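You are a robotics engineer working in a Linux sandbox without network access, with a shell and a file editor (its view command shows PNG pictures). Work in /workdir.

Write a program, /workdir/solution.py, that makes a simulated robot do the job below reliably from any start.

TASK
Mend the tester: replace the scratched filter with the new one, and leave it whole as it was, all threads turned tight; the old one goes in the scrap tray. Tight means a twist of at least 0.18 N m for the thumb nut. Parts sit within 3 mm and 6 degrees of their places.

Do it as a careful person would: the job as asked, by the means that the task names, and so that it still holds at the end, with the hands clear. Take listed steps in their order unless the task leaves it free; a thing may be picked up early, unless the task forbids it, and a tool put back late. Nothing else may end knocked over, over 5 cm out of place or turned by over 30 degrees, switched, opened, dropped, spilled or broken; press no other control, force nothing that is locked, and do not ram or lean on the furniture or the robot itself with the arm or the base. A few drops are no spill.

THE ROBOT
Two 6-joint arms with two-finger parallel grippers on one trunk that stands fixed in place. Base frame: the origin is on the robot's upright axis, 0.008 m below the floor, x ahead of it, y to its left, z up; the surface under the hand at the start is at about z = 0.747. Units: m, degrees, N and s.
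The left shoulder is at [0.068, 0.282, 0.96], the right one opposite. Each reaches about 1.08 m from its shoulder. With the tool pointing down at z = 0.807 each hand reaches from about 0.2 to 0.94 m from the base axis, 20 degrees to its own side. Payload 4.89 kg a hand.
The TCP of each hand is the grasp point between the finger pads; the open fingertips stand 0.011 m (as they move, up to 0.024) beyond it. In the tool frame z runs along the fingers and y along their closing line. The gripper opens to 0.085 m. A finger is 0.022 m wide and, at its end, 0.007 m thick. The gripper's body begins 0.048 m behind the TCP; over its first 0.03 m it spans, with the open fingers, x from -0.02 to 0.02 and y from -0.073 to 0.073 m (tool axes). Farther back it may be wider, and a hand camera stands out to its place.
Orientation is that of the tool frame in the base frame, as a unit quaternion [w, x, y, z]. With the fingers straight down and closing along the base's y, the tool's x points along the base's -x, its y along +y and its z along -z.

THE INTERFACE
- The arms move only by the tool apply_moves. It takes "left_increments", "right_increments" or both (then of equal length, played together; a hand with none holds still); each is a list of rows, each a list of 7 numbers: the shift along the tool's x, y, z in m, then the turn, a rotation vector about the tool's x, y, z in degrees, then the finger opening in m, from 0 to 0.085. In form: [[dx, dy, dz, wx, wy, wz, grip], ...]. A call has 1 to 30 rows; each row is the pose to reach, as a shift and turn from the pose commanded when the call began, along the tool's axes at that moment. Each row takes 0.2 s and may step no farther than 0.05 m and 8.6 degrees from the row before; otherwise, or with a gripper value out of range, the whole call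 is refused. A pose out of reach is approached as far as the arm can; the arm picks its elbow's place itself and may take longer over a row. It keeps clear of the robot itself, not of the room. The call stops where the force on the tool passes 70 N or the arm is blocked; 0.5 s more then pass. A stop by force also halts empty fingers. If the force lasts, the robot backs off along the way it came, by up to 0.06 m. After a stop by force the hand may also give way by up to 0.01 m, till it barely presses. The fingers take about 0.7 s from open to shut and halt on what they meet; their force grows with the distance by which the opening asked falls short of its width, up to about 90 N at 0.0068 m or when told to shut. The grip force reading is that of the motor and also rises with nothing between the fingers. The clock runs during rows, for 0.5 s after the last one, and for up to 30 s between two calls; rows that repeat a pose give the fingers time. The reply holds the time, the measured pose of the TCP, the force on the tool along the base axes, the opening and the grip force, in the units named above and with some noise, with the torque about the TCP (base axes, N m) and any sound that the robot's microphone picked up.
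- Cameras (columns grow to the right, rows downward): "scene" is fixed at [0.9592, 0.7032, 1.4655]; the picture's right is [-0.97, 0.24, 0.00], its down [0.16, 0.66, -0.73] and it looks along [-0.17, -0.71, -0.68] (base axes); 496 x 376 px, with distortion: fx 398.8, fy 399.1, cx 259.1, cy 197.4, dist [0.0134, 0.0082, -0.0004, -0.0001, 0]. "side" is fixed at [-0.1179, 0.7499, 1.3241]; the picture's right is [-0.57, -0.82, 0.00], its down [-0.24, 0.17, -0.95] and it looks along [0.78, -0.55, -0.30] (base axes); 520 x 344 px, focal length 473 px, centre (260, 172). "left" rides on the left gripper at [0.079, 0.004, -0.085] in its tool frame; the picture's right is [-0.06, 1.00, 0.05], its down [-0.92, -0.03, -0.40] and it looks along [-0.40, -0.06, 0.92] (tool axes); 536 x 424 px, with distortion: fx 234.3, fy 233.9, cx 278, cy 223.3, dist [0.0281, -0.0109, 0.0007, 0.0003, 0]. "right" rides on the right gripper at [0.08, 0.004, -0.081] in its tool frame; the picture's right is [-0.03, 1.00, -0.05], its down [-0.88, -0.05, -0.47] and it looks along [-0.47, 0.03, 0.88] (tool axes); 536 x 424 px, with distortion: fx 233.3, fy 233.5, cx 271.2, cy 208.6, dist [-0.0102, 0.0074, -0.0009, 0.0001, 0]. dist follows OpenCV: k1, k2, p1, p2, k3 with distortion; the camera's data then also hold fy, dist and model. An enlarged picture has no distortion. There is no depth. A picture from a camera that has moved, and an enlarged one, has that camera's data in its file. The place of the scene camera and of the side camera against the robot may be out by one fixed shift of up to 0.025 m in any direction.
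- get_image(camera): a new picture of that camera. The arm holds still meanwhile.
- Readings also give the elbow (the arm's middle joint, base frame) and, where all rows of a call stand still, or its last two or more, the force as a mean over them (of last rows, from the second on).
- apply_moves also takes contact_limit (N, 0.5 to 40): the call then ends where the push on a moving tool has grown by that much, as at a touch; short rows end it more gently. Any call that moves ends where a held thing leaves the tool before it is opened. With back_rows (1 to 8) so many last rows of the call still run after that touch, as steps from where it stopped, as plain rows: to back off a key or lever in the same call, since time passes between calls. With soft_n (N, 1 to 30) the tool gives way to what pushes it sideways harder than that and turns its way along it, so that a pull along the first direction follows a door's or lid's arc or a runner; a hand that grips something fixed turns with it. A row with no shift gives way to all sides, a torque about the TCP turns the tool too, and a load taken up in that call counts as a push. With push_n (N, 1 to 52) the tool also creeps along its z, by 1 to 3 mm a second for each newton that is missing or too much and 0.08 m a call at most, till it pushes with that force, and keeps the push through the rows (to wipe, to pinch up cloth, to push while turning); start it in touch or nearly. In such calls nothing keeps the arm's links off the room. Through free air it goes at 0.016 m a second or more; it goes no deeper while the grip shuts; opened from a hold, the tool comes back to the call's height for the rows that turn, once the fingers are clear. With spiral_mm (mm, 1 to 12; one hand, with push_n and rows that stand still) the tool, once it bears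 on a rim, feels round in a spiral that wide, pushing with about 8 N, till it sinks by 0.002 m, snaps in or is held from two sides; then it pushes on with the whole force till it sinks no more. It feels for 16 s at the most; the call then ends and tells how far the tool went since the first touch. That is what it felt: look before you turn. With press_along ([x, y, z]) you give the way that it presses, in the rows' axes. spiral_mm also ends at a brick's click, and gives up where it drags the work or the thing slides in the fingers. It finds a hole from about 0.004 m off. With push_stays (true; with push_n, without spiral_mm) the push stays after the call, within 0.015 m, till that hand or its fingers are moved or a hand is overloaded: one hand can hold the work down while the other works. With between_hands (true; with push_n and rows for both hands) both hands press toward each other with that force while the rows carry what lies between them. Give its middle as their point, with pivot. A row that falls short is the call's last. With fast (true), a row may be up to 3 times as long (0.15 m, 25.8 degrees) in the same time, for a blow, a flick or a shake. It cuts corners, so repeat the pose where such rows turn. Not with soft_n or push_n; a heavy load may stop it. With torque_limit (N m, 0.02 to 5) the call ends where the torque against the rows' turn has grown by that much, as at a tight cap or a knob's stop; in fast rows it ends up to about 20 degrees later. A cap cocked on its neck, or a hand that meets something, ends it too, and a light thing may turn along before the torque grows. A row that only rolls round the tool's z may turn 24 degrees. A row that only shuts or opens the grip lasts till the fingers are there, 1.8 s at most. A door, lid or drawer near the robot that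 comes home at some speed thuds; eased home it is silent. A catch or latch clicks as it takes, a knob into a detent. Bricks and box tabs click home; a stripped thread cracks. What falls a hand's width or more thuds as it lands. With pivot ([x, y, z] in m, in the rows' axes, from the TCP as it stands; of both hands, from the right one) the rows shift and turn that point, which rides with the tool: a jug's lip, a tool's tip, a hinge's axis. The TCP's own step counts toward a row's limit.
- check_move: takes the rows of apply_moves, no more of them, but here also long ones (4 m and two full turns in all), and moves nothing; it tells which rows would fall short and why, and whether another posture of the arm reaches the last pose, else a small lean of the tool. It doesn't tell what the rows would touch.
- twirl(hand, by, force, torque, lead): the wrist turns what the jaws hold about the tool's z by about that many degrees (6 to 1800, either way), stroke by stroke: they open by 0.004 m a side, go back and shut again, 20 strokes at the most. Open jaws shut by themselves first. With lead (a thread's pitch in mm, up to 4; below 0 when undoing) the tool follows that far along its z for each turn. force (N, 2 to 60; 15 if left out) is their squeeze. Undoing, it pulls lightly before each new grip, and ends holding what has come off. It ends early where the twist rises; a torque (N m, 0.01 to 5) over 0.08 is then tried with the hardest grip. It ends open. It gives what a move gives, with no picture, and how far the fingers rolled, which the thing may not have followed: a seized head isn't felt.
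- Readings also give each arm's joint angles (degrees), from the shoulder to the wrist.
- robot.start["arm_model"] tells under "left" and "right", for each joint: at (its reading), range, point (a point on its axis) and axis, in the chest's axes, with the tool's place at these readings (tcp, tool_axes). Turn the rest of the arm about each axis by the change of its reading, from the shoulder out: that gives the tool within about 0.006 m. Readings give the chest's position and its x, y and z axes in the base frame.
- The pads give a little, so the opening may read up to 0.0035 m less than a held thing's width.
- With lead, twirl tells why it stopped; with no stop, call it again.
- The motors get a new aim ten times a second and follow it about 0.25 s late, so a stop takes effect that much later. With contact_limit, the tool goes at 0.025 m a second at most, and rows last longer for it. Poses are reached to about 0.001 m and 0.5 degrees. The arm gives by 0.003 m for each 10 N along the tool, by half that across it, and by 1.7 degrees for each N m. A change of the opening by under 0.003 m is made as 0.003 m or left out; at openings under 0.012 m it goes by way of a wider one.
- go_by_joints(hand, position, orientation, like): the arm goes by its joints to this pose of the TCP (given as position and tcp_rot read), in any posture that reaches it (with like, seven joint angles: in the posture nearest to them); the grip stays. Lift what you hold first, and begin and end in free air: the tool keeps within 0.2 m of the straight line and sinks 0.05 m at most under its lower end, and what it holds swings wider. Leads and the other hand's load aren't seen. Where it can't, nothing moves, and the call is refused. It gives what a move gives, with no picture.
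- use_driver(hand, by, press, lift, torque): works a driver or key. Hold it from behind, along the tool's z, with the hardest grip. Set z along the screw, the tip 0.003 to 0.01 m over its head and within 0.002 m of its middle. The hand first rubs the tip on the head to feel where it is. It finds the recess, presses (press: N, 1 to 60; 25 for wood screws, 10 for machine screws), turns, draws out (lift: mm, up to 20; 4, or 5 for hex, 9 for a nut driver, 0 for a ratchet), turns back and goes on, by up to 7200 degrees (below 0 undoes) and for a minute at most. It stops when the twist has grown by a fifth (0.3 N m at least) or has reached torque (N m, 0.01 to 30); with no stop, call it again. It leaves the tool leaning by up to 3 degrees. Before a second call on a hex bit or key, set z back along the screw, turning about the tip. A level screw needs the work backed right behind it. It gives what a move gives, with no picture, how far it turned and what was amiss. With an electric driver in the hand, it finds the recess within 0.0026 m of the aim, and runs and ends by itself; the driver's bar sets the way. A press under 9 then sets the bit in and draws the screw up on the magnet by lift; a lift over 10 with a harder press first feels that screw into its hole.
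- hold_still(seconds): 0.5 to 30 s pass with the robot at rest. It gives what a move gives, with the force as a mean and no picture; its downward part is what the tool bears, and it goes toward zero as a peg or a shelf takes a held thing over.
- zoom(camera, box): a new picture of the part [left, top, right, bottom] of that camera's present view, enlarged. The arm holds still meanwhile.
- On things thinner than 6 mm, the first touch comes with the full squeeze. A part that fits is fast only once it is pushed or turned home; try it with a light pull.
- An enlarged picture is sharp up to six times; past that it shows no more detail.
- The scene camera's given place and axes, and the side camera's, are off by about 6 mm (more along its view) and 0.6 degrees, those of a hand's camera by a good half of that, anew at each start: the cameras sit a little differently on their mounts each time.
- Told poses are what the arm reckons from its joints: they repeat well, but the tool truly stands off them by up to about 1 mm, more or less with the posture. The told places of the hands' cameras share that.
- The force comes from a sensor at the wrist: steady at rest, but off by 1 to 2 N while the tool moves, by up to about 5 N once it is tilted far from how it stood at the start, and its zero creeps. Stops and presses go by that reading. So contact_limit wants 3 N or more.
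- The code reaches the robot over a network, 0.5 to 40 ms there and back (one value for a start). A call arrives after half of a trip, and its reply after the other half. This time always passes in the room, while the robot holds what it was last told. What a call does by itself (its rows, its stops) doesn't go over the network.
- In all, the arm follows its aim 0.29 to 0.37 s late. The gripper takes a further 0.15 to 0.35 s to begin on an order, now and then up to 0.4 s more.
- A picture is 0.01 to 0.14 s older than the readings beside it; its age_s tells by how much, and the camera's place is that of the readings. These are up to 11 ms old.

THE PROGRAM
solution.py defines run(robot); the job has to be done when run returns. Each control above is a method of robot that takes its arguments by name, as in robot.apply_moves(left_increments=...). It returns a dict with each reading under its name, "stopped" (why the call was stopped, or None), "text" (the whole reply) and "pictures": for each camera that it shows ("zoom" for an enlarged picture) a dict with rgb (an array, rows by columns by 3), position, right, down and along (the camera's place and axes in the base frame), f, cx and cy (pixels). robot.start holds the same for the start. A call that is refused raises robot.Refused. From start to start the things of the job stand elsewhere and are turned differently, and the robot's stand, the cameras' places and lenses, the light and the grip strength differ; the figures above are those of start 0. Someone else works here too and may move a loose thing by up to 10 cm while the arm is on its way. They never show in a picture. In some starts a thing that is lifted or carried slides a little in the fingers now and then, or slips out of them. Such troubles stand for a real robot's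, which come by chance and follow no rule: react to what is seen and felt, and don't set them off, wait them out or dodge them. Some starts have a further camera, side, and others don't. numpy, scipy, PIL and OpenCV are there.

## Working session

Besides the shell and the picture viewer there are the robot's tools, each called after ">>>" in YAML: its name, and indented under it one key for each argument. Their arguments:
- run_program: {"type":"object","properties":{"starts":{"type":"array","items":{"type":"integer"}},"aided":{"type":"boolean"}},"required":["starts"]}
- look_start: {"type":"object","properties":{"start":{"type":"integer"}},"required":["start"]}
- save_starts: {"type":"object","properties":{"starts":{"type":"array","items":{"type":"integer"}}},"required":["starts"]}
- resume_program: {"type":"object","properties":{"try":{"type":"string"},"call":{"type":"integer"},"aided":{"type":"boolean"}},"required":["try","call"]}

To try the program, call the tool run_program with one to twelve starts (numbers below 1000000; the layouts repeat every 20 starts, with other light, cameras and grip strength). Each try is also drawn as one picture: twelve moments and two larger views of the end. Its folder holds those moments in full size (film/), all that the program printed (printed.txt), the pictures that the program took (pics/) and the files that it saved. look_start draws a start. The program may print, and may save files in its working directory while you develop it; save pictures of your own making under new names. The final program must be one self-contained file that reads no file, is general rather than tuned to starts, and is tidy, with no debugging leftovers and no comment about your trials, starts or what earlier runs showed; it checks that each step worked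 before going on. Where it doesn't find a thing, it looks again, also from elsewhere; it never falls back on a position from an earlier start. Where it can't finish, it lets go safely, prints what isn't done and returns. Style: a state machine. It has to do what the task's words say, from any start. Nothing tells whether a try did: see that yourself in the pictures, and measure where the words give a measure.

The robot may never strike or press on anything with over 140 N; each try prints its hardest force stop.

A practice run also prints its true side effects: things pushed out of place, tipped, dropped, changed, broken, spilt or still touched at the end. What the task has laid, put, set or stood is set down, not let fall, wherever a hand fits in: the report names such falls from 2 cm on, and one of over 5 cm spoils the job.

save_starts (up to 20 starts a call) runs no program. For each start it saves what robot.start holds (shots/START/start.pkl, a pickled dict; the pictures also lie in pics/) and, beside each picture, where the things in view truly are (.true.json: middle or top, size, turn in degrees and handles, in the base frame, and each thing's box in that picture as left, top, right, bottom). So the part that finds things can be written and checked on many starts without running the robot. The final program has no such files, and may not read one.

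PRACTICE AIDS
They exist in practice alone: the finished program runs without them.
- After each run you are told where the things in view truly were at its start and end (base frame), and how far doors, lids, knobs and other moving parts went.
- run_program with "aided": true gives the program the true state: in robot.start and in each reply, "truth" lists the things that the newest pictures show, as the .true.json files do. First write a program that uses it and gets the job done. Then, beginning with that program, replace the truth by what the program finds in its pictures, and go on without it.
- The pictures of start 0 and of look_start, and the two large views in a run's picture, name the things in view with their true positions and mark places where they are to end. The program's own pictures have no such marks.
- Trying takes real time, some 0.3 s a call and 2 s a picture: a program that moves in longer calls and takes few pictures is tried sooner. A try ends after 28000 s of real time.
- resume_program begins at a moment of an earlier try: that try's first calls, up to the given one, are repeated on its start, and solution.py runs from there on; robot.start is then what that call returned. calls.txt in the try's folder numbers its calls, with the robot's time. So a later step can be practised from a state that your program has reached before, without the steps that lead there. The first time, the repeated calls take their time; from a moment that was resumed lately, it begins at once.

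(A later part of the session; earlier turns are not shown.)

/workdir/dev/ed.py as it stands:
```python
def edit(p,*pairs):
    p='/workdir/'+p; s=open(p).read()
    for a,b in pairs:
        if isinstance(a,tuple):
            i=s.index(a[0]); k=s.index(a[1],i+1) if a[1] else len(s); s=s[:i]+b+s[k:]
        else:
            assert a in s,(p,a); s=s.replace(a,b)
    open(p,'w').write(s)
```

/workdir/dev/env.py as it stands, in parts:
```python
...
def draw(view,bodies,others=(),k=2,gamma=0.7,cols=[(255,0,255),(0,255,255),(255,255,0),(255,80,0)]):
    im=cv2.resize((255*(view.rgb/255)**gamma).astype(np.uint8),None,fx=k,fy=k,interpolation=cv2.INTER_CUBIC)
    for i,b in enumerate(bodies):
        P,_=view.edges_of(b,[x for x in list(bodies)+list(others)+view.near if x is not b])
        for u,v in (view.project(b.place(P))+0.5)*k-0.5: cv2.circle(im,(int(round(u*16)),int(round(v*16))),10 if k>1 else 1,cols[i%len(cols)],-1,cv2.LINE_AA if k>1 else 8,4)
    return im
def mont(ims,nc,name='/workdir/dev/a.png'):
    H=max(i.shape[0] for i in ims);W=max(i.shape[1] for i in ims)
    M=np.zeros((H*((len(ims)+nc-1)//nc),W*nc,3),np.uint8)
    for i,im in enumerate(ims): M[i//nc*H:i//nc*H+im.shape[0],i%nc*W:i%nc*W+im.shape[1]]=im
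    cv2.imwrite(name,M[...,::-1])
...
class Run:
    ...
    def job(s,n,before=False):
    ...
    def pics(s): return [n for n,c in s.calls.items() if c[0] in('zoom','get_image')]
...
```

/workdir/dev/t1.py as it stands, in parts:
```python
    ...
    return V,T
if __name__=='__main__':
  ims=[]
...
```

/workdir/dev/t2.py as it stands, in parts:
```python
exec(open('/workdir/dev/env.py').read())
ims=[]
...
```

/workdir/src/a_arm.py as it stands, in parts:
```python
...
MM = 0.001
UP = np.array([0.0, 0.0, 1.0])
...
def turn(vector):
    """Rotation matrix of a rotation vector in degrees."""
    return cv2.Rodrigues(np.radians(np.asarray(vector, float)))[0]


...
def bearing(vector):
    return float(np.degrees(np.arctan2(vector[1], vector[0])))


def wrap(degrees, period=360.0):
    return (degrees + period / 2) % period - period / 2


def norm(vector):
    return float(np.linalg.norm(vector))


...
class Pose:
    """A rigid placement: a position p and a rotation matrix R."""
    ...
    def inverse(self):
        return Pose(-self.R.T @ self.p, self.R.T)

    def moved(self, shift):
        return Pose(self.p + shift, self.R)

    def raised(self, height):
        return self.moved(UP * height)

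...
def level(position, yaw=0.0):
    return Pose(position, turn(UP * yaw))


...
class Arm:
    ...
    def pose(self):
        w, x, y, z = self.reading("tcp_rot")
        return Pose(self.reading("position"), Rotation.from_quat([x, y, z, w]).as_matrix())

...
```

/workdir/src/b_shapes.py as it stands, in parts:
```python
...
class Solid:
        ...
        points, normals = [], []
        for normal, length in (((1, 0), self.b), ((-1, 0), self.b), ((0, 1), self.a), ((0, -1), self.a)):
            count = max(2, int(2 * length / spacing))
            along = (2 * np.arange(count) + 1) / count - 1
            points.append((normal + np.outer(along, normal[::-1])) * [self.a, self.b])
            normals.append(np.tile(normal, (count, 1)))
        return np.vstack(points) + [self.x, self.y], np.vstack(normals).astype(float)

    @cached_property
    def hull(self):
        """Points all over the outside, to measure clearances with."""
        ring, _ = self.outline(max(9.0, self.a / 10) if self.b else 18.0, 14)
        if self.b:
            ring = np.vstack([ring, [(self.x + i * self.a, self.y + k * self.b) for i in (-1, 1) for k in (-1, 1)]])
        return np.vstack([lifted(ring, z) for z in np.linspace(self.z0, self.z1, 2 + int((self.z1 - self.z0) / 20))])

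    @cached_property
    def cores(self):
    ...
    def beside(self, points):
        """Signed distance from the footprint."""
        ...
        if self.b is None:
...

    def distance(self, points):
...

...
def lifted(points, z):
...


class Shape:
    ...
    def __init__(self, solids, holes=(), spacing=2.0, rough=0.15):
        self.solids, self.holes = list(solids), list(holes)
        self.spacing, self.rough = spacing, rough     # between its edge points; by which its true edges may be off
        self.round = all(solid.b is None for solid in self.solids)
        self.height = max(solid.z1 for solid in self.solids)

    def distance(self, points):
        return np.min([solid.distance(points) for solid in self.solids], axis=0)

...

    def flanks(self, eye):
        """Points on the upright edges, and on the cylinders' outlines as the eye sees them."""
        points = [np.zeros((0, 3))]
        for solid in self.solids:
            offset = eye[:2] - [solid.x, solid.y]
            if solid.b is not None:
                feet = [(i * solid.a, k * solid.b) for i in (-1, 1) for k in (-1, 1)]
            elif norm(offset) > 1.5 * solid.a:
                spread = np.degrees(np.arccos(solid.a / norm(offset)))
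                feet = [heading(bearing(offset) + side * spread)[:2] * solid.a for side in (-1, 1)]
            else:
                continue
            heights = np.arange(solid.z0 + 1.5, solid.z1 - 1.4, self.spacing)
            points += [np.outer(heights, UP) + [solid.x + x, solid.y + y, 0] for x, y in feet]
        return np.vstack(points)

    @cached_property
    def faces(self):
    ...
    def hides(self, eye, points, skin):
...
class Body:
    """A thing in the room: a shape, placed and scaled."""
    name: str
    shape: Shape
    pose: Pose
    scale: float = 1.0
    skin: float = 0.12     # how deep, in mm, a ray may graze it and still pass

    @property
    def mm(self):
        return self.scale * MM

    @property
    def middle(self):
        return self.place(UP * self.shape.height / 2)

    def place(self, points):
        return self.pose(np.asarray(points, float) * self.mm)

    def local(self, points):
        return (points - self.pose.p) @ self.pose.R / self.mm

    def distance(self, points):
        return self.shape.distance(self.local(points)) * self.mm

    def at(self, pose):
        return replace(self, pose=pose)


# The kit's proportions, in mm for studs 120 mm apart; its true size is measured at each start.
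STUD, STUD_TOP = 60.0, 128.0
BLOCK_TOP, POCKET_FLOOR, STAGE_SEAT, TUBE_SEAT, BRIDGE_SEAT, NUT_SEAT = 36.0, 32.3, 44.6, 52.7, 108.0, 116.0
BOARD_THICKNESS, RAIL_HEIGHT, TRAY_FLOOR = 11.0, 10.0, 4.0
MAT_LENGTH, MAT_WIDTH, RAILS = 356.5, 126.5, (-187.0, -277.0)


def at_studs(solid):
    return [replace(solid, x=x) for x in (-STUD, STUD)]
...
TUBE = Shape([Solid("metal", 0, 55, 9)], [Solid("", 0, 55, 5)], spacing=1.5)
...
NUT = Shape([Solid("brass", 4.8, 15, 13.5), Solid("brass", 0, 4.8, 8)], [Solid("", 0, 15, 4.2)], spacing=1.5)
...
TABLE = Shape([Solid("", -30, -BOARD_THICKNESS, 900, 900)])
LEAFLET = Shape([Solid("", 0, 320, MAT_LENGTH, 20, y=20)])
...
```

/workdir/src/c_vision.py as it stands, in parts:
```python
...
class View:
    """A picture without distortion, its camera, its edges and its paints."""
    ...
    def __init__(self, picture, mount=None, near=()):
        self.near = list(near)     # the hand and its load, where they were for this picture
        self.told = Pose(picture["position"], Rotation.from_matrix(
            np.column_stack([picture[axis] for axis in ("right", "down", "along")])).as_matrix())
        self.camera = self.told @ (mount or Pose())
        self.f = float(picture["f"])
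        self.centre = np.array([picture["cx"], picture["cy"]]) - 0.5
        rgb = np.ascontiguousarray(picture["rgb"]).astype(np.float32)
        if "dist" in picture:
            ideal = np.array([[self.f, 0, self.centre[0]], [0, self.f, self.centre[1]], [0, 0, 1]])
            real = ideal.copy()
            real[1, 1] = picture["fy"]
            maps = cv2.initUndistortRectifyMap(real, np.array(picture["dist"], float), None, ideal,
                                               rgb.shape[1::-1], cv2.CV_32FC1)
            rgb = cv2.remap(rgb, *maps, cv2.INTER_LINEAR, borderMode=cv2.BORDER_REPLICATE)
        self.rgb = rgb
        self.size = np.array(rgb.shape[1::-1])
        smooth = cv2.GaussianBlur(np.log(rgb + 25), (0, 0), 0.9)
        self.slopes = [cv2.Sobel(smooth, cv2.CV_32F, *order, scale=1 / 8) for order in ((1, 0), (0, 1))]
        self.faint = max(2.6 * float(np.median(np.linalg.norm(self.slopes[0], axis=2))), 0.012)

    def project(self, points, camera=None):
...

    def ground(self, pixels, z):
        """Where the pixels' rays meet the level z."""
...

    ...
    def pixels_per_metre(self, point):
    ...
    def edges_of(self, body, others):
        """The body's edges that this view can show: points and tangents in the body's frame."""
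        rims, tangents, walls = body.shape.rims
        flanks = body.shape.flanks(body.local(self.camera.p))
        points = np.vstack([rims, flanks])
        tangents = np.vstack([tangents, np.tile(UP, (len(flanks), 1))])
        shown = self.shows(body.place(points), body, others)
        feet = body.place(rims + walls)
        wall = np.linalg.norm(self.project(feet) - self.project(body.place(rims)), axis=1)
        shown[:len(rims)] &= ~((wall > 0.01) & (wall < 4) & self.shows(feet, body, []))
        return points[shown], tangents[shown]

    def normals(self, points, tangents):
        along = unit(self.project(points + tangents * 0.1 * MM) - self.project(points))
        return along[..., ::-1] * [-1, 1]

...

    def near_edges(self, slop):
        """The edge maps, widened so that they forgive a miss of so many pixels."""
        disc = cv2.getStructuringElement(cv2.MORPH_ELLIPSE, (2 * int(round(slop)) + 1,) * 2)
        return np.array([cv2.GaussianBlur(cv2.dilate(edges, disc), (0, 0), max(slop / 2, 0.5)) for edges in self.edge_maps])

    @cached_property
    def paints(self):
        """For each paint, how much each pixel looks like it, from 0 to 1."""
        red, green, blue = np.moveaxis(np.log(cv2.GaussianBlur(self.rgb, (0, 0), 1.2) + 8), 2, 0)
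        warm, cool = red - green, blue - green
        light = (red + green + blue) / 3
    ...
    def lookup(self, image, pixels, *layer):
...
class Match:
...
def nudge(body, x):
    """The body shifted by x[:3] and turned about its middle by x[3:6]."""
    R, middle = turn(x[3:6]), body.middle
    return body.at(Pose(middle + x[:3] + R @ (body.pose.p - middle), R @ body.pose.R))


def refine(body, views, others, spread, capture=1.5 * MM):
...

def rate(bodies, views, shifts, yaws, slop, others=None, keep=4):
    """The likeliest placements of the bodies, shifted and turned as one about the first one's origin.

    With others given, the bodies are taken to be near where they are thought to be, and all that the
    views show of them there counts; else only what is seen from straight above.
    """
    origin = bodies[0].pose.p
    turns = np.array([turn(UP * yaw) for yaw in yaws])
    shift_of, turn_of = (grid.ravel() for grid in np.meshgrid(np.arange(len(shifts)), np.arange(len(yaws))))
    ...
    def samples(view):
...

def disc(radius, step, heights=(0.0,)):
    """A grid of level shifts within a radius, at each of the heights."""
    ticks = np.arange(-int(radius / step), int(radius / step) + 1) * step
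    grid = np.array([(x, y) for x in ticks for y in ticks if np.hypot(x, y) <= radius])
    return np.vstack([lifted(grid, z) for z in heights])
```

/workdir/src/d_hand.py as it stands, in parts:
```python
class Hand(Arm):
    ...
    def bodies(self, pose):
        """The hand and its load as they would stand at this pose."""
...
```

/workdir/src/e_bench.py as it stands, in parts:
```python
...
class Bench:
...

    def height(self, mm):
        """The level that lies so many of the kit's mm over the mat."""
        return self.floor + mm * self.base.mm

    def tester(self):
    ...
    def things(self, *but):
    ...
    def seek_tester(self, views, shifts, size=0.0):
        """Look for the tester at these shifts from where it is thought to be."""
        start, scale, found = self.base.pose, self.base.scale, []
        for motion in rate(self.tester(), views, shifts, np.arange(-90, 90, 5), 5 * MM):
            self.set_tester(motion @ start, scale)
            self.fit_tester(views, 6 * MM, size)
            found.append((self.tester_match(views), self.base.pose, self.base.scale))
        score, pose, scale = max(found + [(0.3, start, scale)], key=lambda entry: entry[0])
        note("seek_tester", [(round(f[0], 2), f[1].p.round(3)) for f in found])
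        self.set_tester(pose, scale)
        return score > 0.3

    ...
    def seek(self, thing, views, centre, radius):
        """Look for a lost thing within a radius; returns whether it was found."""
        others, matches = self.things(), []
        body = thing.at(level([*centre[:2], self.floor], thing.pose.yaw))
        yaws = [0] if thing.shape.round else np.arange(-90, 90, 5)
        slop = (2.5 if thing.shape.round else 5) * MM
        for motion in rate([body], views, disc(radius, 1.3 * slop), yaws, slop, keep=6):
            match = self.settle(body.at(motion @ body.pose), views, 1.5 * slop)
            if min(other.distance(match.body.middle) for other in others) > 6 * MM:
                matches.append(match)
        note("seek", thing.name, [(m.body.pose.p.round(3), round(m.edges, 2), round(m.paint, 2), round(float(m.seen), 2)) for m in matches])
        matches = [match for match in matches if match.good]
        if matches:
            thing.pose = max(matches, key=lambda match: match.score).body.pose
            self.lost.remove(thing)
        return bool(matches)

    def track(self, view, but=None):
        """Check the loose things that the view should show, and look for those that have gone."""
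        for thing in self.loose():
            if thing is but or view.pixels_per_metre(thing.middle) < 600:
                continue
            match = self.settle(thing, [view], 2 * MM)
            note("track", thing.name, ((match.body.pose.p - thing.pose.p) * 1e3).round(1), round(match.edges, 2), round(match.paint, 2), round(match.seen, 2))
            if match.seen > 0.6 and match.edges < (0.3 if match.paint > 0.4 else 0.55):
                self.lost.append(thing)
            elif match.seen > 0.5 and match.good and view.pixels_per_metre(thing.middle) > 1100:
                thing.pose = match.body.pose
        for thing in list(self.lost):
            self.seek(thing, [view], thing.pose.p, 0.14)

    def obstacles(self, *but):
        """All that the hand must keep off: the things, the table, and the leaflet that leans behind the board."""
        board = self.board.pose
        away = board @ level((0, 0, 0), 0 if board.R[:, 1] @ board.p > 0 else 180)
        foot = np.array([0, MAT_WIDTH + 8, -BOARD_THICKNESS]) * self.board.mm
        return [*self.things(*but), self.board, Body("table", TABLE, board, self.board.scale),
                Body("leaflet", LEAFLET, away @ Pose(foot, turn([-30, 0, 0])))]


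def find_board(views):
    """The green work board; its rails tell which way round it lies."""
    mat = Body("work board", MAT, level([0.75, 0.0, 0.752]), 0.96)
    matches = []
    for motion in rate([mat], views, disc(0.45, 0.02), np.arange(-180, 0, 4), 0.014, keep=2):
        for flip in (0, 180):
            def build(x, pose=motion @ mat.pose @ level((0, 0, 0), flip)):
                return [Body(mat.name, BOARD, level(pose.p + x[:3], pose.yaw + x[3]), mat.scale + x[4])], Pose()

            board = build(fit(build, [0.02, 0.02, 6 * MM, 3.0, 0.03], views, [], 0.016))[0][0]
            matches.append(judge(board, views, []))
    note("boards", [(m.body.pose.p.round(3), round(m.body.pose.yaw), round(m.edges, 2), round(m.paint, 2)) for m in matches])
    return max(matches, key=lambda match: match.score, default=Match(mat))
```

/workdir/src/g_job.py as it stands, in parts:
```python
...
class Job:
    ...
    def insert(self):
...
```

View /workdir/dev/a.png

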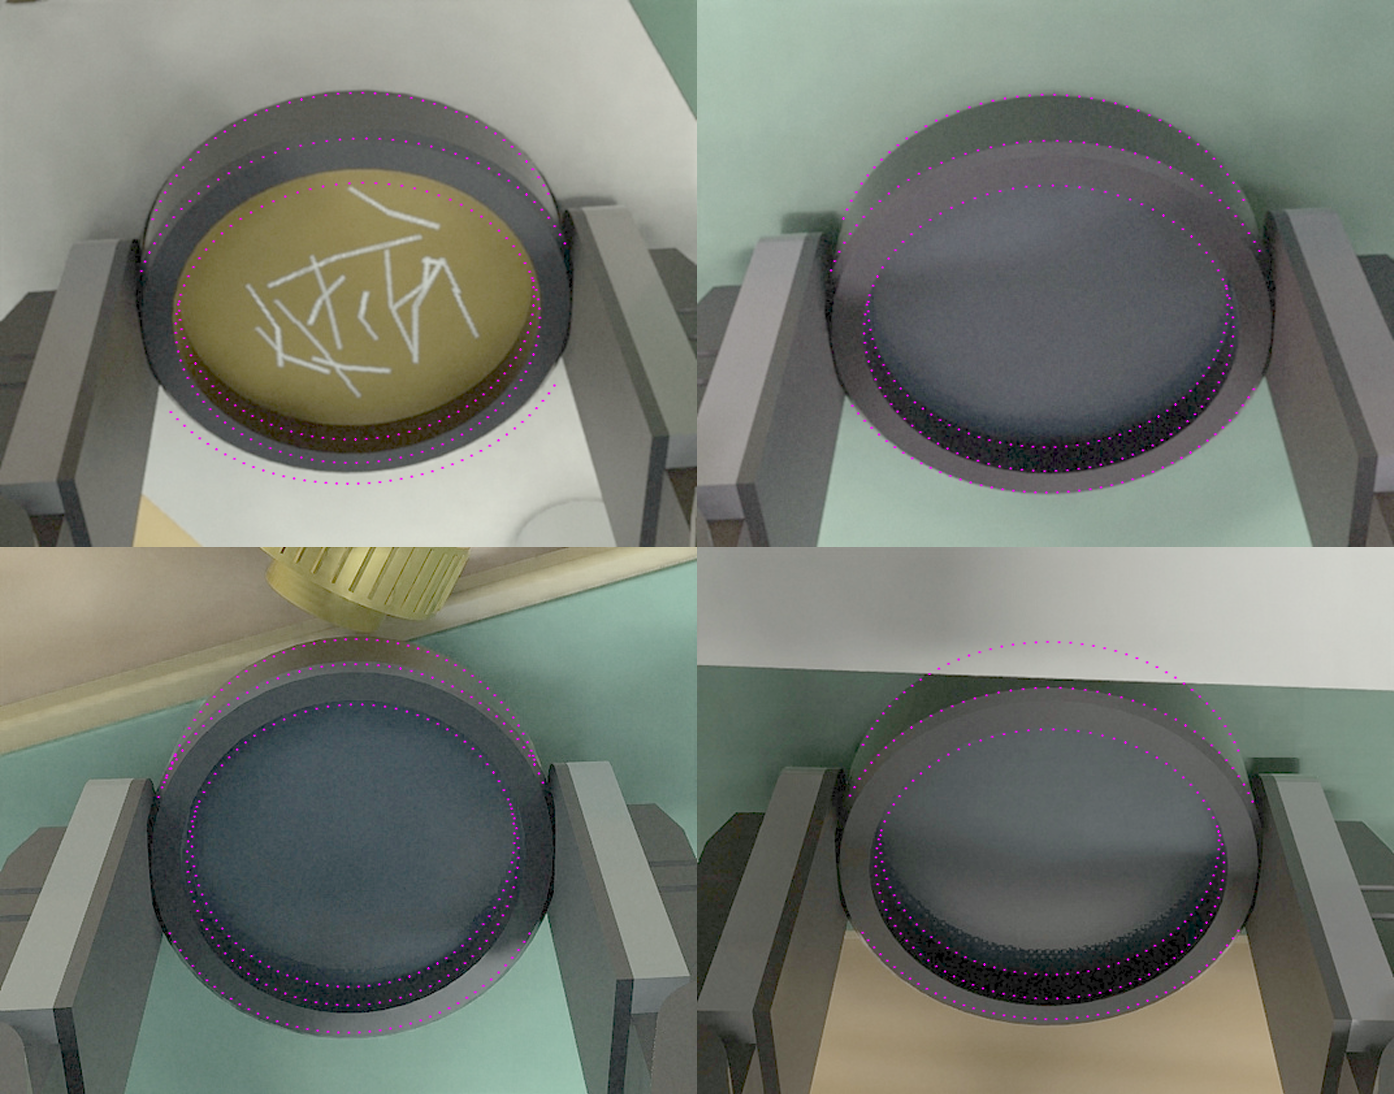

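```bash
cd /workdir && cp -r src dev/src_ctx3 && cat > /tmp/e1.py <<'E'
import sys; sys.path.insert(0,'/workdir/dev')
from ed import edit
edit('src/c_vision.py',
 ('''        self.faint = max(2.6''','''        self.widened = {}
        self.faint = max(2.6'''),
 (('    def near_edges(self, slop):','    @cached_property\n    def paints'),'''    def near_edges(self, slop):
        """The edge maps, widened so that they forgive a miss of so many pixels."""
        slop = int(np.clip(round(slop), 1, 20))
        if slop not in self.widened:
            brush = cv2.getStructuringElement(cv2.MORPH_ELLIPSE, (2 * slop + 1,) * 2)
            self.widened[slop] = np.array([cv2.GaussianBlur(cv2.dilate(edges, brush), (0, 0), slop / 2)
                                           for edges in self.edge_maps], np.float16)
        return self.widened[slop]

'''),
 (('def rate(bodies','def disc('),'''def samples(bodies, eye, count):
    """Some of what the eye sees of the bodies: points on edges, their tangents, points on faces, their paints."""
    def seen(points):
        return ~np.any([body.shape.hides(body.local(eye), body.local(points), body.skin) for body in bodies], axis=0)

    def thinned(most, points, values):
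        points, values = np.concatenate(points), np.concatenate(values)
        picks = np.flatnonzero(seen(points))
        picks = picks[np.linspace(0, len(picks) - 1, min(most, len(picks))).astype(int)]
        return points[picks], values[picks]

    edges, faces = [], []
    for body in bodies:
        points, tangents = body.shape.edges(body.local(eye))
        edges.append((body.place(points), tangents @ body.pose.R.T))
        faces.append((body.place(body.shape.faces[0]), body.shape.faces[1]))
    return *thinned(count, *zip(*edges)), *thinned(count // 4, *zip(*faces))


def rate(bodies, views, shifts, yaws, slop, keep=4, count=100):
    """The likeliest placements of the bodies, shifted and turned as one: their scores and motions.

    Turned bodies are judged by what is seen of them from straight above.
    """
    origin = bodies[0].pose.p
    turns = np.array([turn(UP * yaw) for yaw in yaws])
    shift_of, turn_of = (grid.ravel() for grid in np.meshgrid(np.arange(len(shifts)), np.arange(len(yaws))))

    def placed(points, chosen):
        return ((points - origin) @ turns.transpose(0, 2, 1))[turn_of[chosen]] + (origin + shifts[shift_of[chosen]])[:, None]

    sampled = [(view, *samples(bodies, view.camera.p if len(yaws) == 1 else origin + 5 * UP, count)) for view in views]
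    colour = np.zeros(len(shift_of))
    for chunk in np.array_split(np.arange(len(colour)), 1 + len(colour) // 20000):
        for view, _, _, faces, paints in sampled:
            for paint in set(paints):
                pixels = view.project(placed(faces[paints == paint], chunk))
                colour[chunk] += view.lookup(view.paints[paint], pixels).sum(1) / len(paints)
    chosen = np.argsort(-colour)[:30000]
    score = 0.5 * colour[chosen]
    for view, edges, tangents, _, _ in sampled:
        maps = view.near_edges(slop * view.pixels_per_metre(origin + shifts.mean(0)))
        for chunk in np.array_split(np.arange(len(chosen)), 1 + len(chosen) // 4000):
            pixels = view.project(placed(edges, chosen[chunk]))
            along = view.project(placed(edges + tangents * MM, chosen[chunk])) - pixels
            layer = np.rint(np.arctan2(along[..., 0], -along[..., 1]) / np.pi * View.BINS).astype(int) % View.BINS
            score[chunk] += view.lookup(maps, pixels, layer).mean(1)
    found = []
    while len(found) < keep and score.max() > 0:
        best = chosen[np.argmax(score)]
        R = turns[turn_of[best]]
        found.append((score.max(), Pose(origin + shifts[shift_of[best]] - R @ origin, R)))
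        close = np.linalg.norm(shifts[shift_of[chosen]] - shifts[shift_of[best]], axis=1) < 5 * slop
        score[close & (np.abs(wrap(np.array(yaws)[turn_of[chosen]] - yaws[turn_of[best]])) < 15)] = 0
    return found


'''),
 ('''        rims, tangents, walls = body.shape.rims
        flanks = body.shape.flanks(body.local(self.camera.p))
        points = np.vstack([rims, flanks])
        tangents = np.vstack([tangents, np.tile(UP, (len(flanks), 1))])
''','''        rims, _, walls = body.shape.rims
        points, tangents = body.shape.edges(body.local(self.camera.p))
'''),
 (('def disc(',None),'''def disc(radius, step):
    """A grid of level shifts within a radius."""
    ticks = np.arange(-int(radius / step), int(radius / step) + 1) * step
    return np.array([(x, y, 0) for x in ticks for y in ticks if np.hypot(x, y) <= radius])
'''))
edit('src/b_shapes.py',
 ('''    def flanks(self, eye):
        """Points on the upright edges, and on the cylinders' outlines as the eye sees them."""
        points = [np.zeros((0, 3))]
''','''    def edges(self, eye):
        """Points and tangents: the rims, the upright edges, and the cylinders' outlines as the eye sees them."""
        rims, tangents, _ = self.rims
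        points = [rims]
'''),
 ('''for x, y in feet]
        return np.vstack(points)
''','''for x, y in feet]
        points = np.vstack(points)
        return points, np.vstack([tangents, np.tile(UP, (len(points) - len(rims), 1))])
'''),
 ('''        self.height = max(solid.z1 for solid in self.solids)
''','''        self.height = max(solid.z1 for solid in self.solids)
        self.reversible = all(solid.z0 + solid.z1 == self.height for solid in self.solids)
'''),
 ('''    def place(self, points):
        return self.pose(''','''    @property
    def hull(self):
        return self.place(self.shape.hull)

    @property
    def top(self):
        return self.hull[:, 2].max()

    @property
    def bottom(self):
        return self.hull[:, 2].min()

    def place(self, points):
        return self.pose('''),
 ('''        return replace(self, pose=pose)
''','''        return replace(self, pose=pose)

    def turned(self, R):
        """Turned about its middle."""
        return self.at(Pose(self.middle + R @ (self.pose.p - self.middle), R @ self.pose.R))

    def resting(self, spot, yaw=0.0, tilt=0.0):
        """Tipped over by so many degrees, with its middle above a spot on the ground."""
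        body = self.at(level(spot)).turned(turn(UP * yaw) @ turn([0, tilt, 0]))
        return body.at(body.pose.raised(spot[2] - body.bottom))
'''),
 ('if self.b else 18.0, 14)','if self.b else 18.0, 16)'))
edit('src/c_vision.py',
 ('''    R, middle = turn(x[3:6]), body.middle
    return body.at(Pose(middle + x[:3] + R @ (body.pose.p - middle), R @ body.pose.R))
''','''    return body.at(body.pose.moved(x[:3])).turned(turn(x[3:6]))
'''))
edit('src/e_bench.py',
 ('for motion in rate(self.tester()','for _, motion in rate(self.tester()'),
 ('for motion in rate([mat]','for _, motion in rate([mat]'),
 ('for motion in rate([body]','for _, motion in rate([body]'),
 ('''    def track(self''','''    def grounds(self, thing, spots):
        """The spots, each at every level at which the thing could lie there."""
        spots = spots[(spots - self.board.pose.p) @ self.away < (MAT_WIDTH + 10) * self.board.mm]
        floor, found = np.zeros(len(spots)), []
        for body in [self.table, self.board, *self.things(thing)]:
            for solid in body.shape.solids if body.pose.tilt < 10 else ():
                gap, top = solid.beside(body.local(spots)), body.place([solid.x, solid.y, solid.z1])[2]
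                if (solid.b or solid.a) > 4:
                    found.append(lifted(spots[gap < thing.shape.solids[0].a, :2], top))
        found = np.vstack(found)
        found = found[np.unique(np.rint(found / MM), axis=0, return_index=True)[1]]
        return found[np.all([body.distance(found + 4 * MM * UP) > 0 for body in [self.board, *self.things(thing)]], axis=0)]

    def guesses(self, thing, views, centre, radius):
        """Where and how a thing may lie within a radius, fitted to the views; the best first."""
        shape, slop, tile = thing.shape, (2.5 if thing.shape.round else 5) * MM, 0.09
        stances = [(0, 0)] + [(0, 180)] * (not shape.reversible)
        stances += [(yaw, 90) for yaw in {TUBE: range(0, 180, 10), NUT: range(0, 360, 20)}.get(shape, ())]
        yaws, rated = [0] if shape.round else np.arange(-90, 90, 5), []
        for spot in disc(radius, tile) + [*centre[:2], self.floor]:
            shifts = self.grounds(thing, spot + disc(min(0.72 * tile, radius), 1.3 * slop)) - spot
            for body in (thing.resting(spot, *stance) for stance in stances if len(shifts)):
                rated += [(score, body.at(motion @ body.pose)) for score, motion in rate([body], views, shifts, yaws, slop, 2, 48)]
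        picked = []
        for _, body in sorted(rated, key=lambda entry: -entry[0]):
            if len(picked) < 16 and sum(norm(body.middle - other.middle) < 0.02 for other in picked) < 4:
                picked.append(body)
        spread = [3 * slop] * 3 + [8.0] * 3
        return sorted((refine(body, views, self.things(thing), spread, 1.5 * slop) for body in picked), key=lambda match: -match.score)

    def track(self'''),
 (('    def obstacles(self','def find_board'),'''    def obstacles(self, *but):
        """All that the hand must keep off: the things, the table, and the leaflet that leans behind the board."""
        foot = self.board.place(-UP * BOARD_THICKNESS) + self.away * (MAT_WIDTH + 8) * self.board.mm
        leaflet = Body("leaflet", LEAFLET, level(foot, bearing(self.away) - 90) @ Pose(R=turn([-30, 0, 0])))
        return [*self.things(*but), self.board, self.table, leaflet]


'''),
 ('''    def height(self, mm):''','''    @property
    def table(self):
        return replace(self.board, name="table", shape=TABLE)

    @property
    def away(self):
        """The direction across the board, away from the robot."""
        across = self.board.pose.R[:, 1]
        return across * np.sign(across @ self.board.pose.p)

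    def height(self, mm):'''))
E
python /tmp/e1.py && cat > dev/t_search.py <<'E'
exec(open('/workdir/dev/env.py').read())
import re
def note(*a): pass
def cases(names):
    for name in names:
        r=Run(name)
        for line in open(f'/workdir/runs/{name}/log.txt'):
            m=re.match(r'DROP (.*) from .* to (\[.*?\]) h (\S+) tilt (\d+).* (\d+)$',line)
            if m and int(m[3])>-100:
                n=int(m[5]); j=r.job(n,True); P=r.pics()
                yield r,j,m[1],np.array(eval(m[2])),int(m[4]),[p for p in P if p<=n][-4:],[p for p in P if p>n][:4]
def fmt(m,t): return f'{norm(m.body.middle-t)*1e3:.0f}mm/{m.body.pose.tilt:.0f}/{m.edges:.2f},{m.paint:.1f},{m.seen:.1f}'
if __name__=='__main__':
  found={}
  for r,j,name,t,tilt,W,Z in cases([a for a in sys.argv[1:] if 'start' in a]):
    b=j.bench; part=j.part; t0=time.time()
    for i,p in enumerate(b.parts):
        if (r.name,i) in found and p in b.scrap: b.scrap.remove(p); p.pose=found[r.name,i]
    G=b.guesses(part,[r.view(n,j) for n in W],part.middle,0.21)
    rank=[i for i,m in enumerate(G) if norm(m.body.middle-t)<0.015]
    t1=time.time(); C=b.guesses(part,[r.view(n,j) for n in Z],t,0.02)
    found[r.name,b.parts.index(part)]=C[0].body.pose
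    print(r.name[9:],W[0],name.split()[1],tilt,f'd{norm((t-part.middle)[:2])*100:.0f}','rank',rank[:1],*[fmt(G[i],t) for i in rank[:1]],'| false',*[fmt(m,t) for i,m in enumerate(G) if i not in rank][:1],'| close',fmt(C[0],t),f'{t1-t0:.0f}+{time.time()-t1:.0f}s',flush=True)
E
(python dev/t_search.py 015_start{0,1,5,9} > /tmp/s1.txt 2>&1 &  python dev/t_search.py 015_start{10,12,14,15} > /tmp/s2.txt 2>&1; wait); cat /tmp/s1.txt /tmp/s2.txt
```

```text
Still running in the background as job /tmp/bash_jobs.1000/bce1afc6ec7f (pid 4699).
```

```bash
sleep 120; cat /tmp/s1.txt /tmp/s2.txt
```

```text
0 59 nut 90 d11 rank [0] 2mm/94/0.56,0.7,1.0 | false 96mm/91/0.94,0.0,0.4 | close 1mm/90/0.72,0.8,1.0 28+2s
0 118 nut 0 d0 rank [0] 1mm/2/0.81,0.8,1.0 | false 138mm/91/0.86,0.0,0.1 | close 1mm/1/0.83,0.9,1.0 25+2s
0 148 bridge 0 d1 rank [0] 3mm/0/0.53,0.9,0.9 | false 52mm/176/0.24,0.7,0.9 | close 2mm/0/0.60,1.0,1.0 37+2s
0 178 tube 90 d5 rank [11] 3mm/79/0.29,0.9,1.0 | false 57mm/86/0.49,1.0,0.8 | close 2mm/90/0.69,0.9,1.0 22+2s
0 208 tube 90 d5 rank [8] 7mm/85/0.38,1.0,1.0 | false 103mm/98/0.59,1.0,0.8 | close 1mm/90/0.70,1.0,1.0 22+2s
0 238 plate 0 d17 rank [0] 1mm/0/0.81,0.9,0.9 | false 213mm/1/0.66,0.0,0.5 | close 1mm/0/0.75,0.9,1.0 23+1s
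0 280 filter 0 d5 rank [0] 1mm/1/0.84,0.8,0.9 | false 156mm/2/0.56,0.5,0.8 | close 1mm/0/0.94,0.8,1.0 4+1s
1 72 nut 0 d1 rank [0] 2mm/7/0.85,0.8,0.8 | false 174mm/178/0.64,0.9,0.9 | close 1mm/1/0.71,0.8,1.0 20+2s
1 146 nut 90 d1 rank [5] 1mm/90/0.46,0.4,1.0 | false 159mm/3/0.83,0.7,0.7 | close 1mm/90/0.50,0.5,1.0 24+2s
1 176 bridge 0 d4 rank [0] 1mm/0/0.71,0.9,0.9 | false 51mm/174/0.25,0.7,0.8 | close 1mm/0/0.84,1.0,1.0 40+2s
1 236 tube 0 d4 rank [6] 2mm/1/0.50,0.8,1.0 | false 147mm/89/0.61,0.9,0.9 | close 1mm/0/0.76,0.8,1.0 20+2s
1 266 plate 0 d5 rank [0] 1mm/2/0.60,0.9,0.8 | false 57mm/4/0.50,0.1,0.7 | close 1mm/0/0.84,1.0,1.0 20+1s
1 309 filter 0 d4 rank [0] 1mm/1/0.91,0.8,0.9 | false 116mm/2/0.69,0.8,0.7 | close 1mm/1/0.90,0.8,1.0 4+1s
5 76 nut 90 d29 rank [] | false 358mm/63/0.32,0.7,0.7 | close 1mm/90/0.76,1.0,1.0 25+1s
5 146 nut 180 d24 rank [0] 2mm/176/0.70,1.0,0.9 | false 252mm/93/0.44,0.1,0.8 | close 2mm/180/0.79,1.0,1.0 24+1s
5 176 bridge 4 d5 rank [0] 2mm/4/0.74,0.9,0.9 | false 92mm/2/0.27,0.8,0.6 | close 2mm/4/0.82,0.9,1.0 38+2s
5 206 tube 90 d20 rank [5] 5mm/92/0.50,1.0,1.0 | false 301mm/93/0.71,1.0,0.9 | close 1mm/90/0.71,0.9,1.0 19+2s
5 236 tube 90 d15 rank [2] 1mm/92/0.52,1.0,1.0 | false 216mm/90/0.57,0.9,0.8 | close 1mm/90/0.73,0.9,1.0 20+1s
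5 266 plate 8 d2 rank [0] 1mm/9/0.68,1.0,0.8 | false 93mm/11/0.29,0.5,0.9 | close 2mm/8/0.91,1.0,1.0 17+1s
9 65 nut 0 d11 rank [0] 2mm/4/0.81,1.0,0.8 | false 124mm/90/0.41,0.9,1.0 | close 1mm/1/0.94,1.0,1.0 20+1s
9 127 nut 0 d1 rank [0] 1mm/4/0.84,1.0,0.8 | false 109mm/2/0.85,1.0,0.4 | close 1mm/0/0.90,0.9,1.0 21+2s
9 157 bridge 0 d2 rank [0] 0mm/1/0.77,1.0,0.9 | false 56mm/166/0.33,0.5,0.8 | close 0mm/0/0.86,1.0,1.0 34+2s
9 187 tube 0 d4 rank [] | false 58mm/91/0.74,0.7,0.8 | close 0mm/0/0.83,0.8,1.0 21+2s
9 217 tube 77 d9 rank [2] 2mm/101/0.62,1.0,1.0 | false 170mm/90/0.85,0.9,0.8 | close 1mm/77/0.78,0.9,1.0 20+2s
9 247 plate 3 d5 rank [0] 1mm/3/0.70,0.9,0.8 | false 89mm/5/0.25,0.5,0.9 | close 1mm/3/0.89,1.0,1.0 20+1s
9 289 filter 0 d5 rank [0] 1mm/1/0.83,0.4,0.9 | false 58mm/3/0.77,0.4,0.6 | close 1mm/0/0.93,0.6,1.0 4+1s
9 317 filter 0 d1 rank [0] 1mm/3/0.83,1.0,0.9 | false 58mm/2/0.83,0.8,0.6 | close 1mm/0/0.88,1.0,1.0 4+1s
10 62 nut 90 d6 rank [0] 1mm/90/0.48,0.6,1.0 | false 132mm/80/0.26,0.6,1.0 | close 1mm/90/0.70,0.7,1.0 30+2s
10 124 nut 0 d1 rank [0] 1mm/2/0.81,0.9,1.0 | false 46mm/90/0.60,0.5,0.7 | close 1mm/0/0.88,0.9,1.0 25+2s
10 154 bridge 180 d6 rank [0] 2mm/180/0.78,0.8,0.9 | false 179mm/3/0.53,0.9,0.2 | close 2mm/180/0.81,0.9,1.0 41+2s
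10 184 tube 90 d5 rank [1] 1mm/90/0.56,0.9,1.0 | false 136mm/90/0.56,0.9,0.7 | close 1mm/89/0.78,0.9,1.0 20+2s
10 214 tube 0 d0 rank [2] 2mm/1/0.58,0.8,1.0 | false 71mm/89/0.63,0.9,1.0 | close 1mm/0/0.87,0.9,1.0 21+2s
10 244 plate 138 d5 rank [0] 1mm/42/0.79,1.0,1.0 | false 63mm/7/0.25,0.6,0.6 | close 2mm/28/0.48,0.9,0.9 20+1s
10 286 filter 180 d1 rank [0] 2mm/3/0.79,0.8,0.9 | false 100mm/5/0.75,0.5,0.5 | close 1mm/0/0.88,0.8,1.0 4+1s
10 314 filter 0 d0 rank [0] 2mm/4/0.74,0.9,0.9 | false 102mm/3/0.69,0.7,0.7 | close 1mm/1/0.85,0.7,1.0 4+1s
12 65 nut 180 d11 rank [0] 6mm/2/0.80,1.0,1.0 | false 279mm/179/0.48,1.0,1.0 | close 7mm/0/0.80,1.0,1.0 26+2s
12 132 nut 150 d1 rank [2] 8mm/10/0.41,0.9,1.0 | false 255mm/179/0.78,1.0,1.0 | close 7mm/26/0.32,0.8,1.0 24+2s
12 162 bridge 180 d9 rank [0] 2mm/179/0.77,1.0,0.8 | false 177mm/173/0.58,0.8,0.4 | close 1mm/180/0.91,1.0,1.0 41+2s
12 192 tube 0 d0 rank [2] 1mm/0/0.69,1.0,1.0 | false 80mm/87/0.75,0.9,0.9 | close 1mm/0/0.86,1.0,1.0 20+2s
12 222 tube 90 d6 rank [7] 7mm/85/0.45,1.0,1.0 | false 145mm/87/0.92,1.0,0.5 | close 1mm/90/0.81,1.0,1.0 20+2s
12 252 plate 179 d4 rank [0] 1mm/2/0.65,0.8,0.8 | false 54mm/9/0.26,0.4,1.0 | close 1mm/1/0.88,0.8,0.9 21+1s
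12 285 filter 0 d8 rank [0] 2mm/0/0.89,0.9,0.9 | false 112mm/2/0.75,1.0,0.4 | close 2mm/0/0.91,0.8,1.0 5+1s
12 313 filter 0 d3 rank [1] 1mm/2/0.75,0.9,0.9 | false 174mm/0/0.90,0.9,0.8 | close 1mm/1/0.77,0.9,1.0 4+1s
14 58 nut 0 d1 rank [0] 1mm/2/0.74,1.0,1.0 | false 152mm/87/0.39,0.9,0.7 | close 1mm/1/0.81,0.9,1.0 24+1s
14 124 nut 0 d8 rank [0] 2mm/4/0.77,0.8,1.0 | false 82mm/4/0.69,1.0,0.8 | close 2mm/0/0.87,0.9,1.0 22+1s
14 154 bridge 5 d6 rank [0] 1mm/5/0.70,1.0,0.9 | false 56mm/169/0.25,0.8,0.8 | close 1mm/5/0.73,0.9,1.0 33+2s
14 184 tube 0 d0 rank [0] 1mm/1/0.50,0.9,1.0 | false 71mm/91/0.43,1.0,1.0 | close 1mm/0/0.74,0.7,1.0 18+2s
14 214 tube 0 d3 rank [3] 6mm/10/0.46,0.9,1.0 | false 51mm/92/0.44,1.0,1.0 | close 1mm/0/0.82,0.7,1.0 17+2s
14 244 plate 8 d7 rank [0] 1mm/8/0.66,0.9,0.8 | false 144mm/5/0.69,0.0,0.6 | close 1mm/8/0.75,0.9,1.0 18+1s
15 72 nut 180 d4 rank [0] 4mm/9/0.77,1.0,1.0 | false 96mm/86/0.35,0.8,1.0 | close 2mm/179/0.79,1.0,1.0 22+1s
15 134 nut 180 d11 rank [0] 7mm/4/0.66,0.9,1.0 | false 267mm/74/0.35,0.8,1.0 | close 2mm/179/0.74,1.0,1.0 24+2s
15 164 bridge 8 d15 rank [0] 2mm/8/0.78,0.9,1.0 | false 188mm/178/0.71,0.2,0.6 | close 1mm/8/0.85,0.9,1.0 40+2s
15 194 tube 90 d3 rank [7] 7mm/85/0.51,0.9,1.0 | false 84mm/89/0.86,1.0,0.8 | close 1mm/90/0.76,0.9,1.0 22+2s
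15 224 tube 90 d5 rank [10] 8mm/91/0.37,0.9,1.0 | false 95mm/83/0.72,0.9,0.8 | close 1mm/90/0.83,0.9,1.0 21+2s
15 254 plate 173 d7 rank [0] 1mm/7/0.66,0.9,0.8 | false 106mm/5/0.68,0.1,0.4 | close 2mm/7/0.80,1.0,1.0 23+1s
15 296 filter 180 d5 rank [0] 2mm/1/0.90,0.9,0.9 | false 168mm/4/0.76,1.0,0.5 | close 1mm/0/0.88,0.8,1.0 4+1s
15 324 filter 0 d0 rank [4] 3mm/6/0.71,1.0,0.7 | false 166mm/1/0.89,0.8,0.7 | close 0mm/2/0.71,1.0,1.0 4+1s
```

```bash
cd /workdir && cat > dev/t3.py <<'E'
__name__='x'
import sys; sys.modules['x']=sys.modules['__main__']
exec(open('/workdir/dev/t_search.py').read())
ims=[]
for r,j,name,t,tilt,W,Z in cases(['015_start0','015_start15','015_start9']):
    if (r.name[9:],W[0]) in (('0',178),('15',194),('9',187)):
        b=j.bench; V=[r.view(n,j) for n in W]; G=b.guesses(j.part,V,j.part.middle,0.1)
        for v in V[:3]:
            im=draw(v,[m.body for m in G[:3]],k=1); cv2.circle(im,tuple(v.project(t).astype(int).tolist()),45,(255,255,255),1); ims.append(im)
mont(ims,3)
E
python dev/t3.py
```

```text
(no output)
```

View /workdir/dev/a.png

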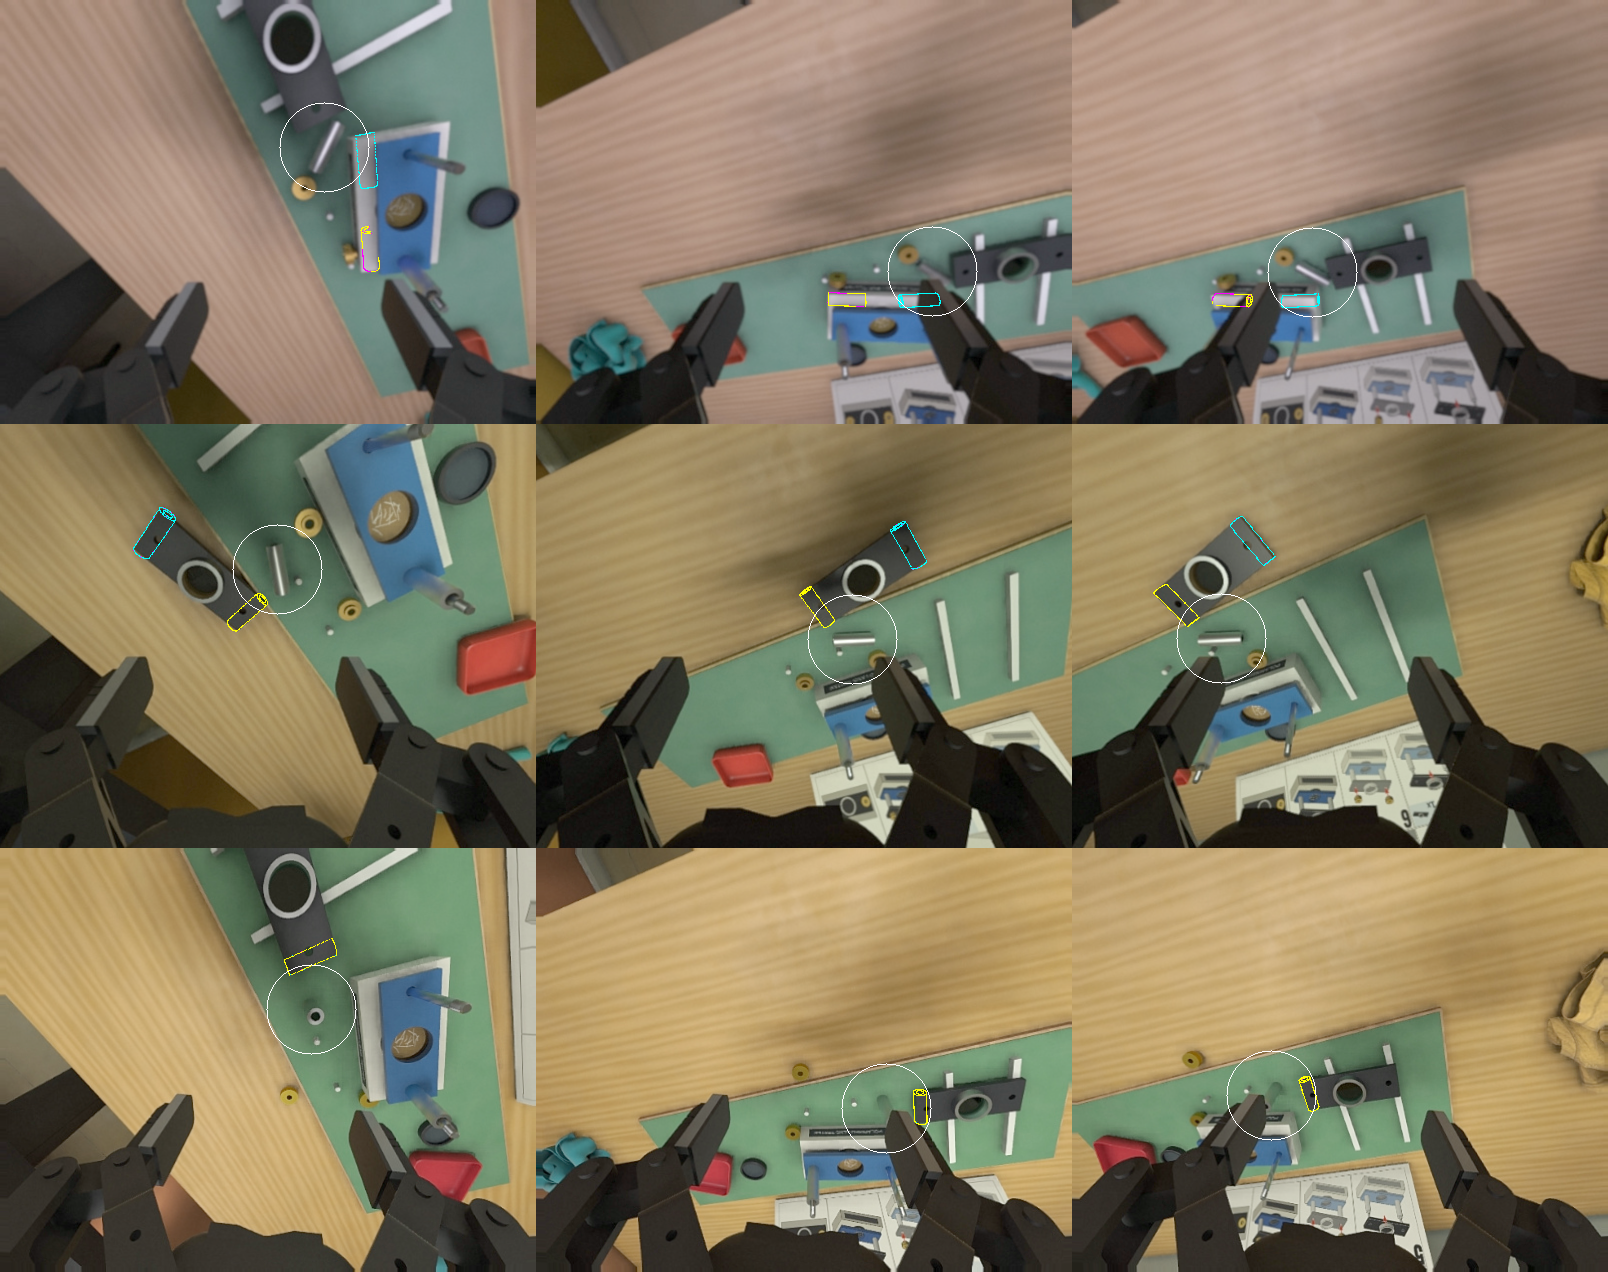

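```bash
cd /workdir && cat > /tmp/e2.py <<'E'
import sys; sys.path.insert(0,'/workdir/dev')
from ed import edit
edit('src/c_vision.py',
 ('''    def normals(self, points, tangents):''','''    def without(self, bodies):
        """This view, less the edges that the bodies account for."""
        rest = View(self.picture, self.told.inverse() @ self.camera, self.near)
        kept = np.ones(self.rgb.shape[:2], np.uint8)
        for body in bodies:
            points, tangents = self.edges_of(body, [other for other in bodies if other is not body])
            ends = [self.project(body.place(points + side * body.shape.spacing * tangents)) for side in (-0.5, 0.5)]
            thickness = 2 + (1 + body.shape.rough) * MM * self.pixels_per_metre(body.middle)
            cv2.polylines(kept, list(np.rint(np.stack(ends, 1)).astype(np.int32)), False, 0, int(round(thickness)))
        rest.slopes = [slope * kept[..., None] for slope in rest.slopes]
        return rest

    def normals(self, points, tangents):'''),
 ('''        self.near = list(near)     # the hand and its load, where they were for this picture
''','''        self.picture = picture
        self.near = list(near)     # the hand, where it was for this picture
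'''))
edit('dev/t_search.py',
 ('''    G=b.guesses(part,[r.view(n,j) for n in W],part.middle,0.21)
''','''    C=b.guesses(part,[r.view(n,j) for n in Z],t,0.02); found[r.name,b.parts.index(part)]=C[0].body.pose
    if name.split()[1] not in sys.argv: continue
    K=[b.board,*b.things(part)]
    G=b.guesses(part,[r.view(n,j).without(K) for n in W],part.middle,0.21)
'''),
 ("C=b.guesses(part,[r.view(n,j) for n in Z],t,0.02)\n    found[r.name,b.parts.index(part)]=C[0].body.pose","C=b.guesses(part,[r.view(n,j).without(K) for n in Z],t,0.02)"))
E
python /tmp/e2.py; (python dev/t_search.py tube 015_start{0,1,5,9} > /tmp/s1.txt 2>&1 &  python dev/t_search.py tube 015_start{10,12,14,15} > /tmp/s2.txt 2>&1; wait); cat /tmp/s1.txt /tmp/s2.txt
```

```text
0 178 tube 90 d5 rank [9] 5mm/92/0.28,0.9,1.0 | false 117mm/91/0.43,1.0,1.0 | close 2mm/90/0.68,0.9,1.0 24+2s
0 208 tube 90 d5 rank [2] 6mm/91/0.32,1.0,1.0 | false 79mm/90/0.38,0.9,1.0 | close 1mm/90/0.62,1.0,1.0 24+2s
1 236 tube 0 d4 rank [0] 2mm/1/0.46,0.8,1.0 | false 159mm/87/0.36,0.8,1.0 | close 1mm/0/0.69,0.8,1.0 24+3s
5 206 tube 90 d20 rank [0] 6mm/93/0.47,1.0,1.0 | false 261mm/91/0.36,1.0,1.0 | close 1mm/90/0.69,0.9,1.0 23+2s
5 236 tube 90 d15 rank [0] 1mm/92/0.52,1.0,1.0 | false 111mm/89/0.36,1.0,1.0 | close 1mm/90/0.73,0.9,1.0 23+2s
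9 187 tube 0 d4 rank [0] 0mm/0/0.57,0.7,1.0 | false 61mm/87/0.43,1.0,1.0 | close 0mm/0/0.84,0.8,1.0 24+2s
9 217 tube 77 d9 rank [0] 2mm/101/0.50,1.0,1.0 | false 132mm/87/0.35,1.0,1.0 | close 0mm/103/0.65,0.9,1.0 23+2s
10 184 tube 90 d5 rank [0] 1mm/90/0.52,0.9,1.0 | false 73mm/91/0.29,0.9,1.0 | close 1mm/89/0.76,0.9,1.0 22+2s
10 214 tube 0 d0 rank [0] 2mm/2/0.50,0.8,1.0 | false 100mm/89/0.22,1.0,1.0 | close 1mm/0/0.81,0.9,1.0 23+2s
12 192 tube 0 d0 rank [0] 1mm/0/0.65,1.0,1.0 | false 78mm/92/0.42,1.0,1.0 | close 1mm/0/0.83,1.0,1.0 23+2s
12 222 tube 90 d6 rank [0] 7mm/85/0.44,1.0,1.0 | false 36mm/80/0.38,1.0,1.0 | close 1mm/90/0.81,1.0,1.0 22+2s
14 184 tube 0 d0 rank [1] 1mm/1/0.48,0.9,1.0 | false 74mm/89/0.46,1.0,1.0 | close 1mm/0/0.72,0.7,1.0 24+2s
14 214 tube 0 d3 rank [4] 2mm/1/0.49,0.9,1.0 | false 58mm/88/0.48,1.0,1.0 | close 1mm/0/0.79,0.7,1.0 23+2s
15 194 tube 90 d3 rank [0] 8mm/84/0.51,0.9,1.0 | false 77mm/88/0.35,1.0,1.0 | close 1mm/90/0.74,0.9,1.0 24+2s
15 224 tube 90 d5 rank [3] 8mm/91/0.38,0.9,1.0 | false 30mm/94/0.43,0.9,1.0 | close 1mm/90/0.82,0.9,1.0 23+2s
```

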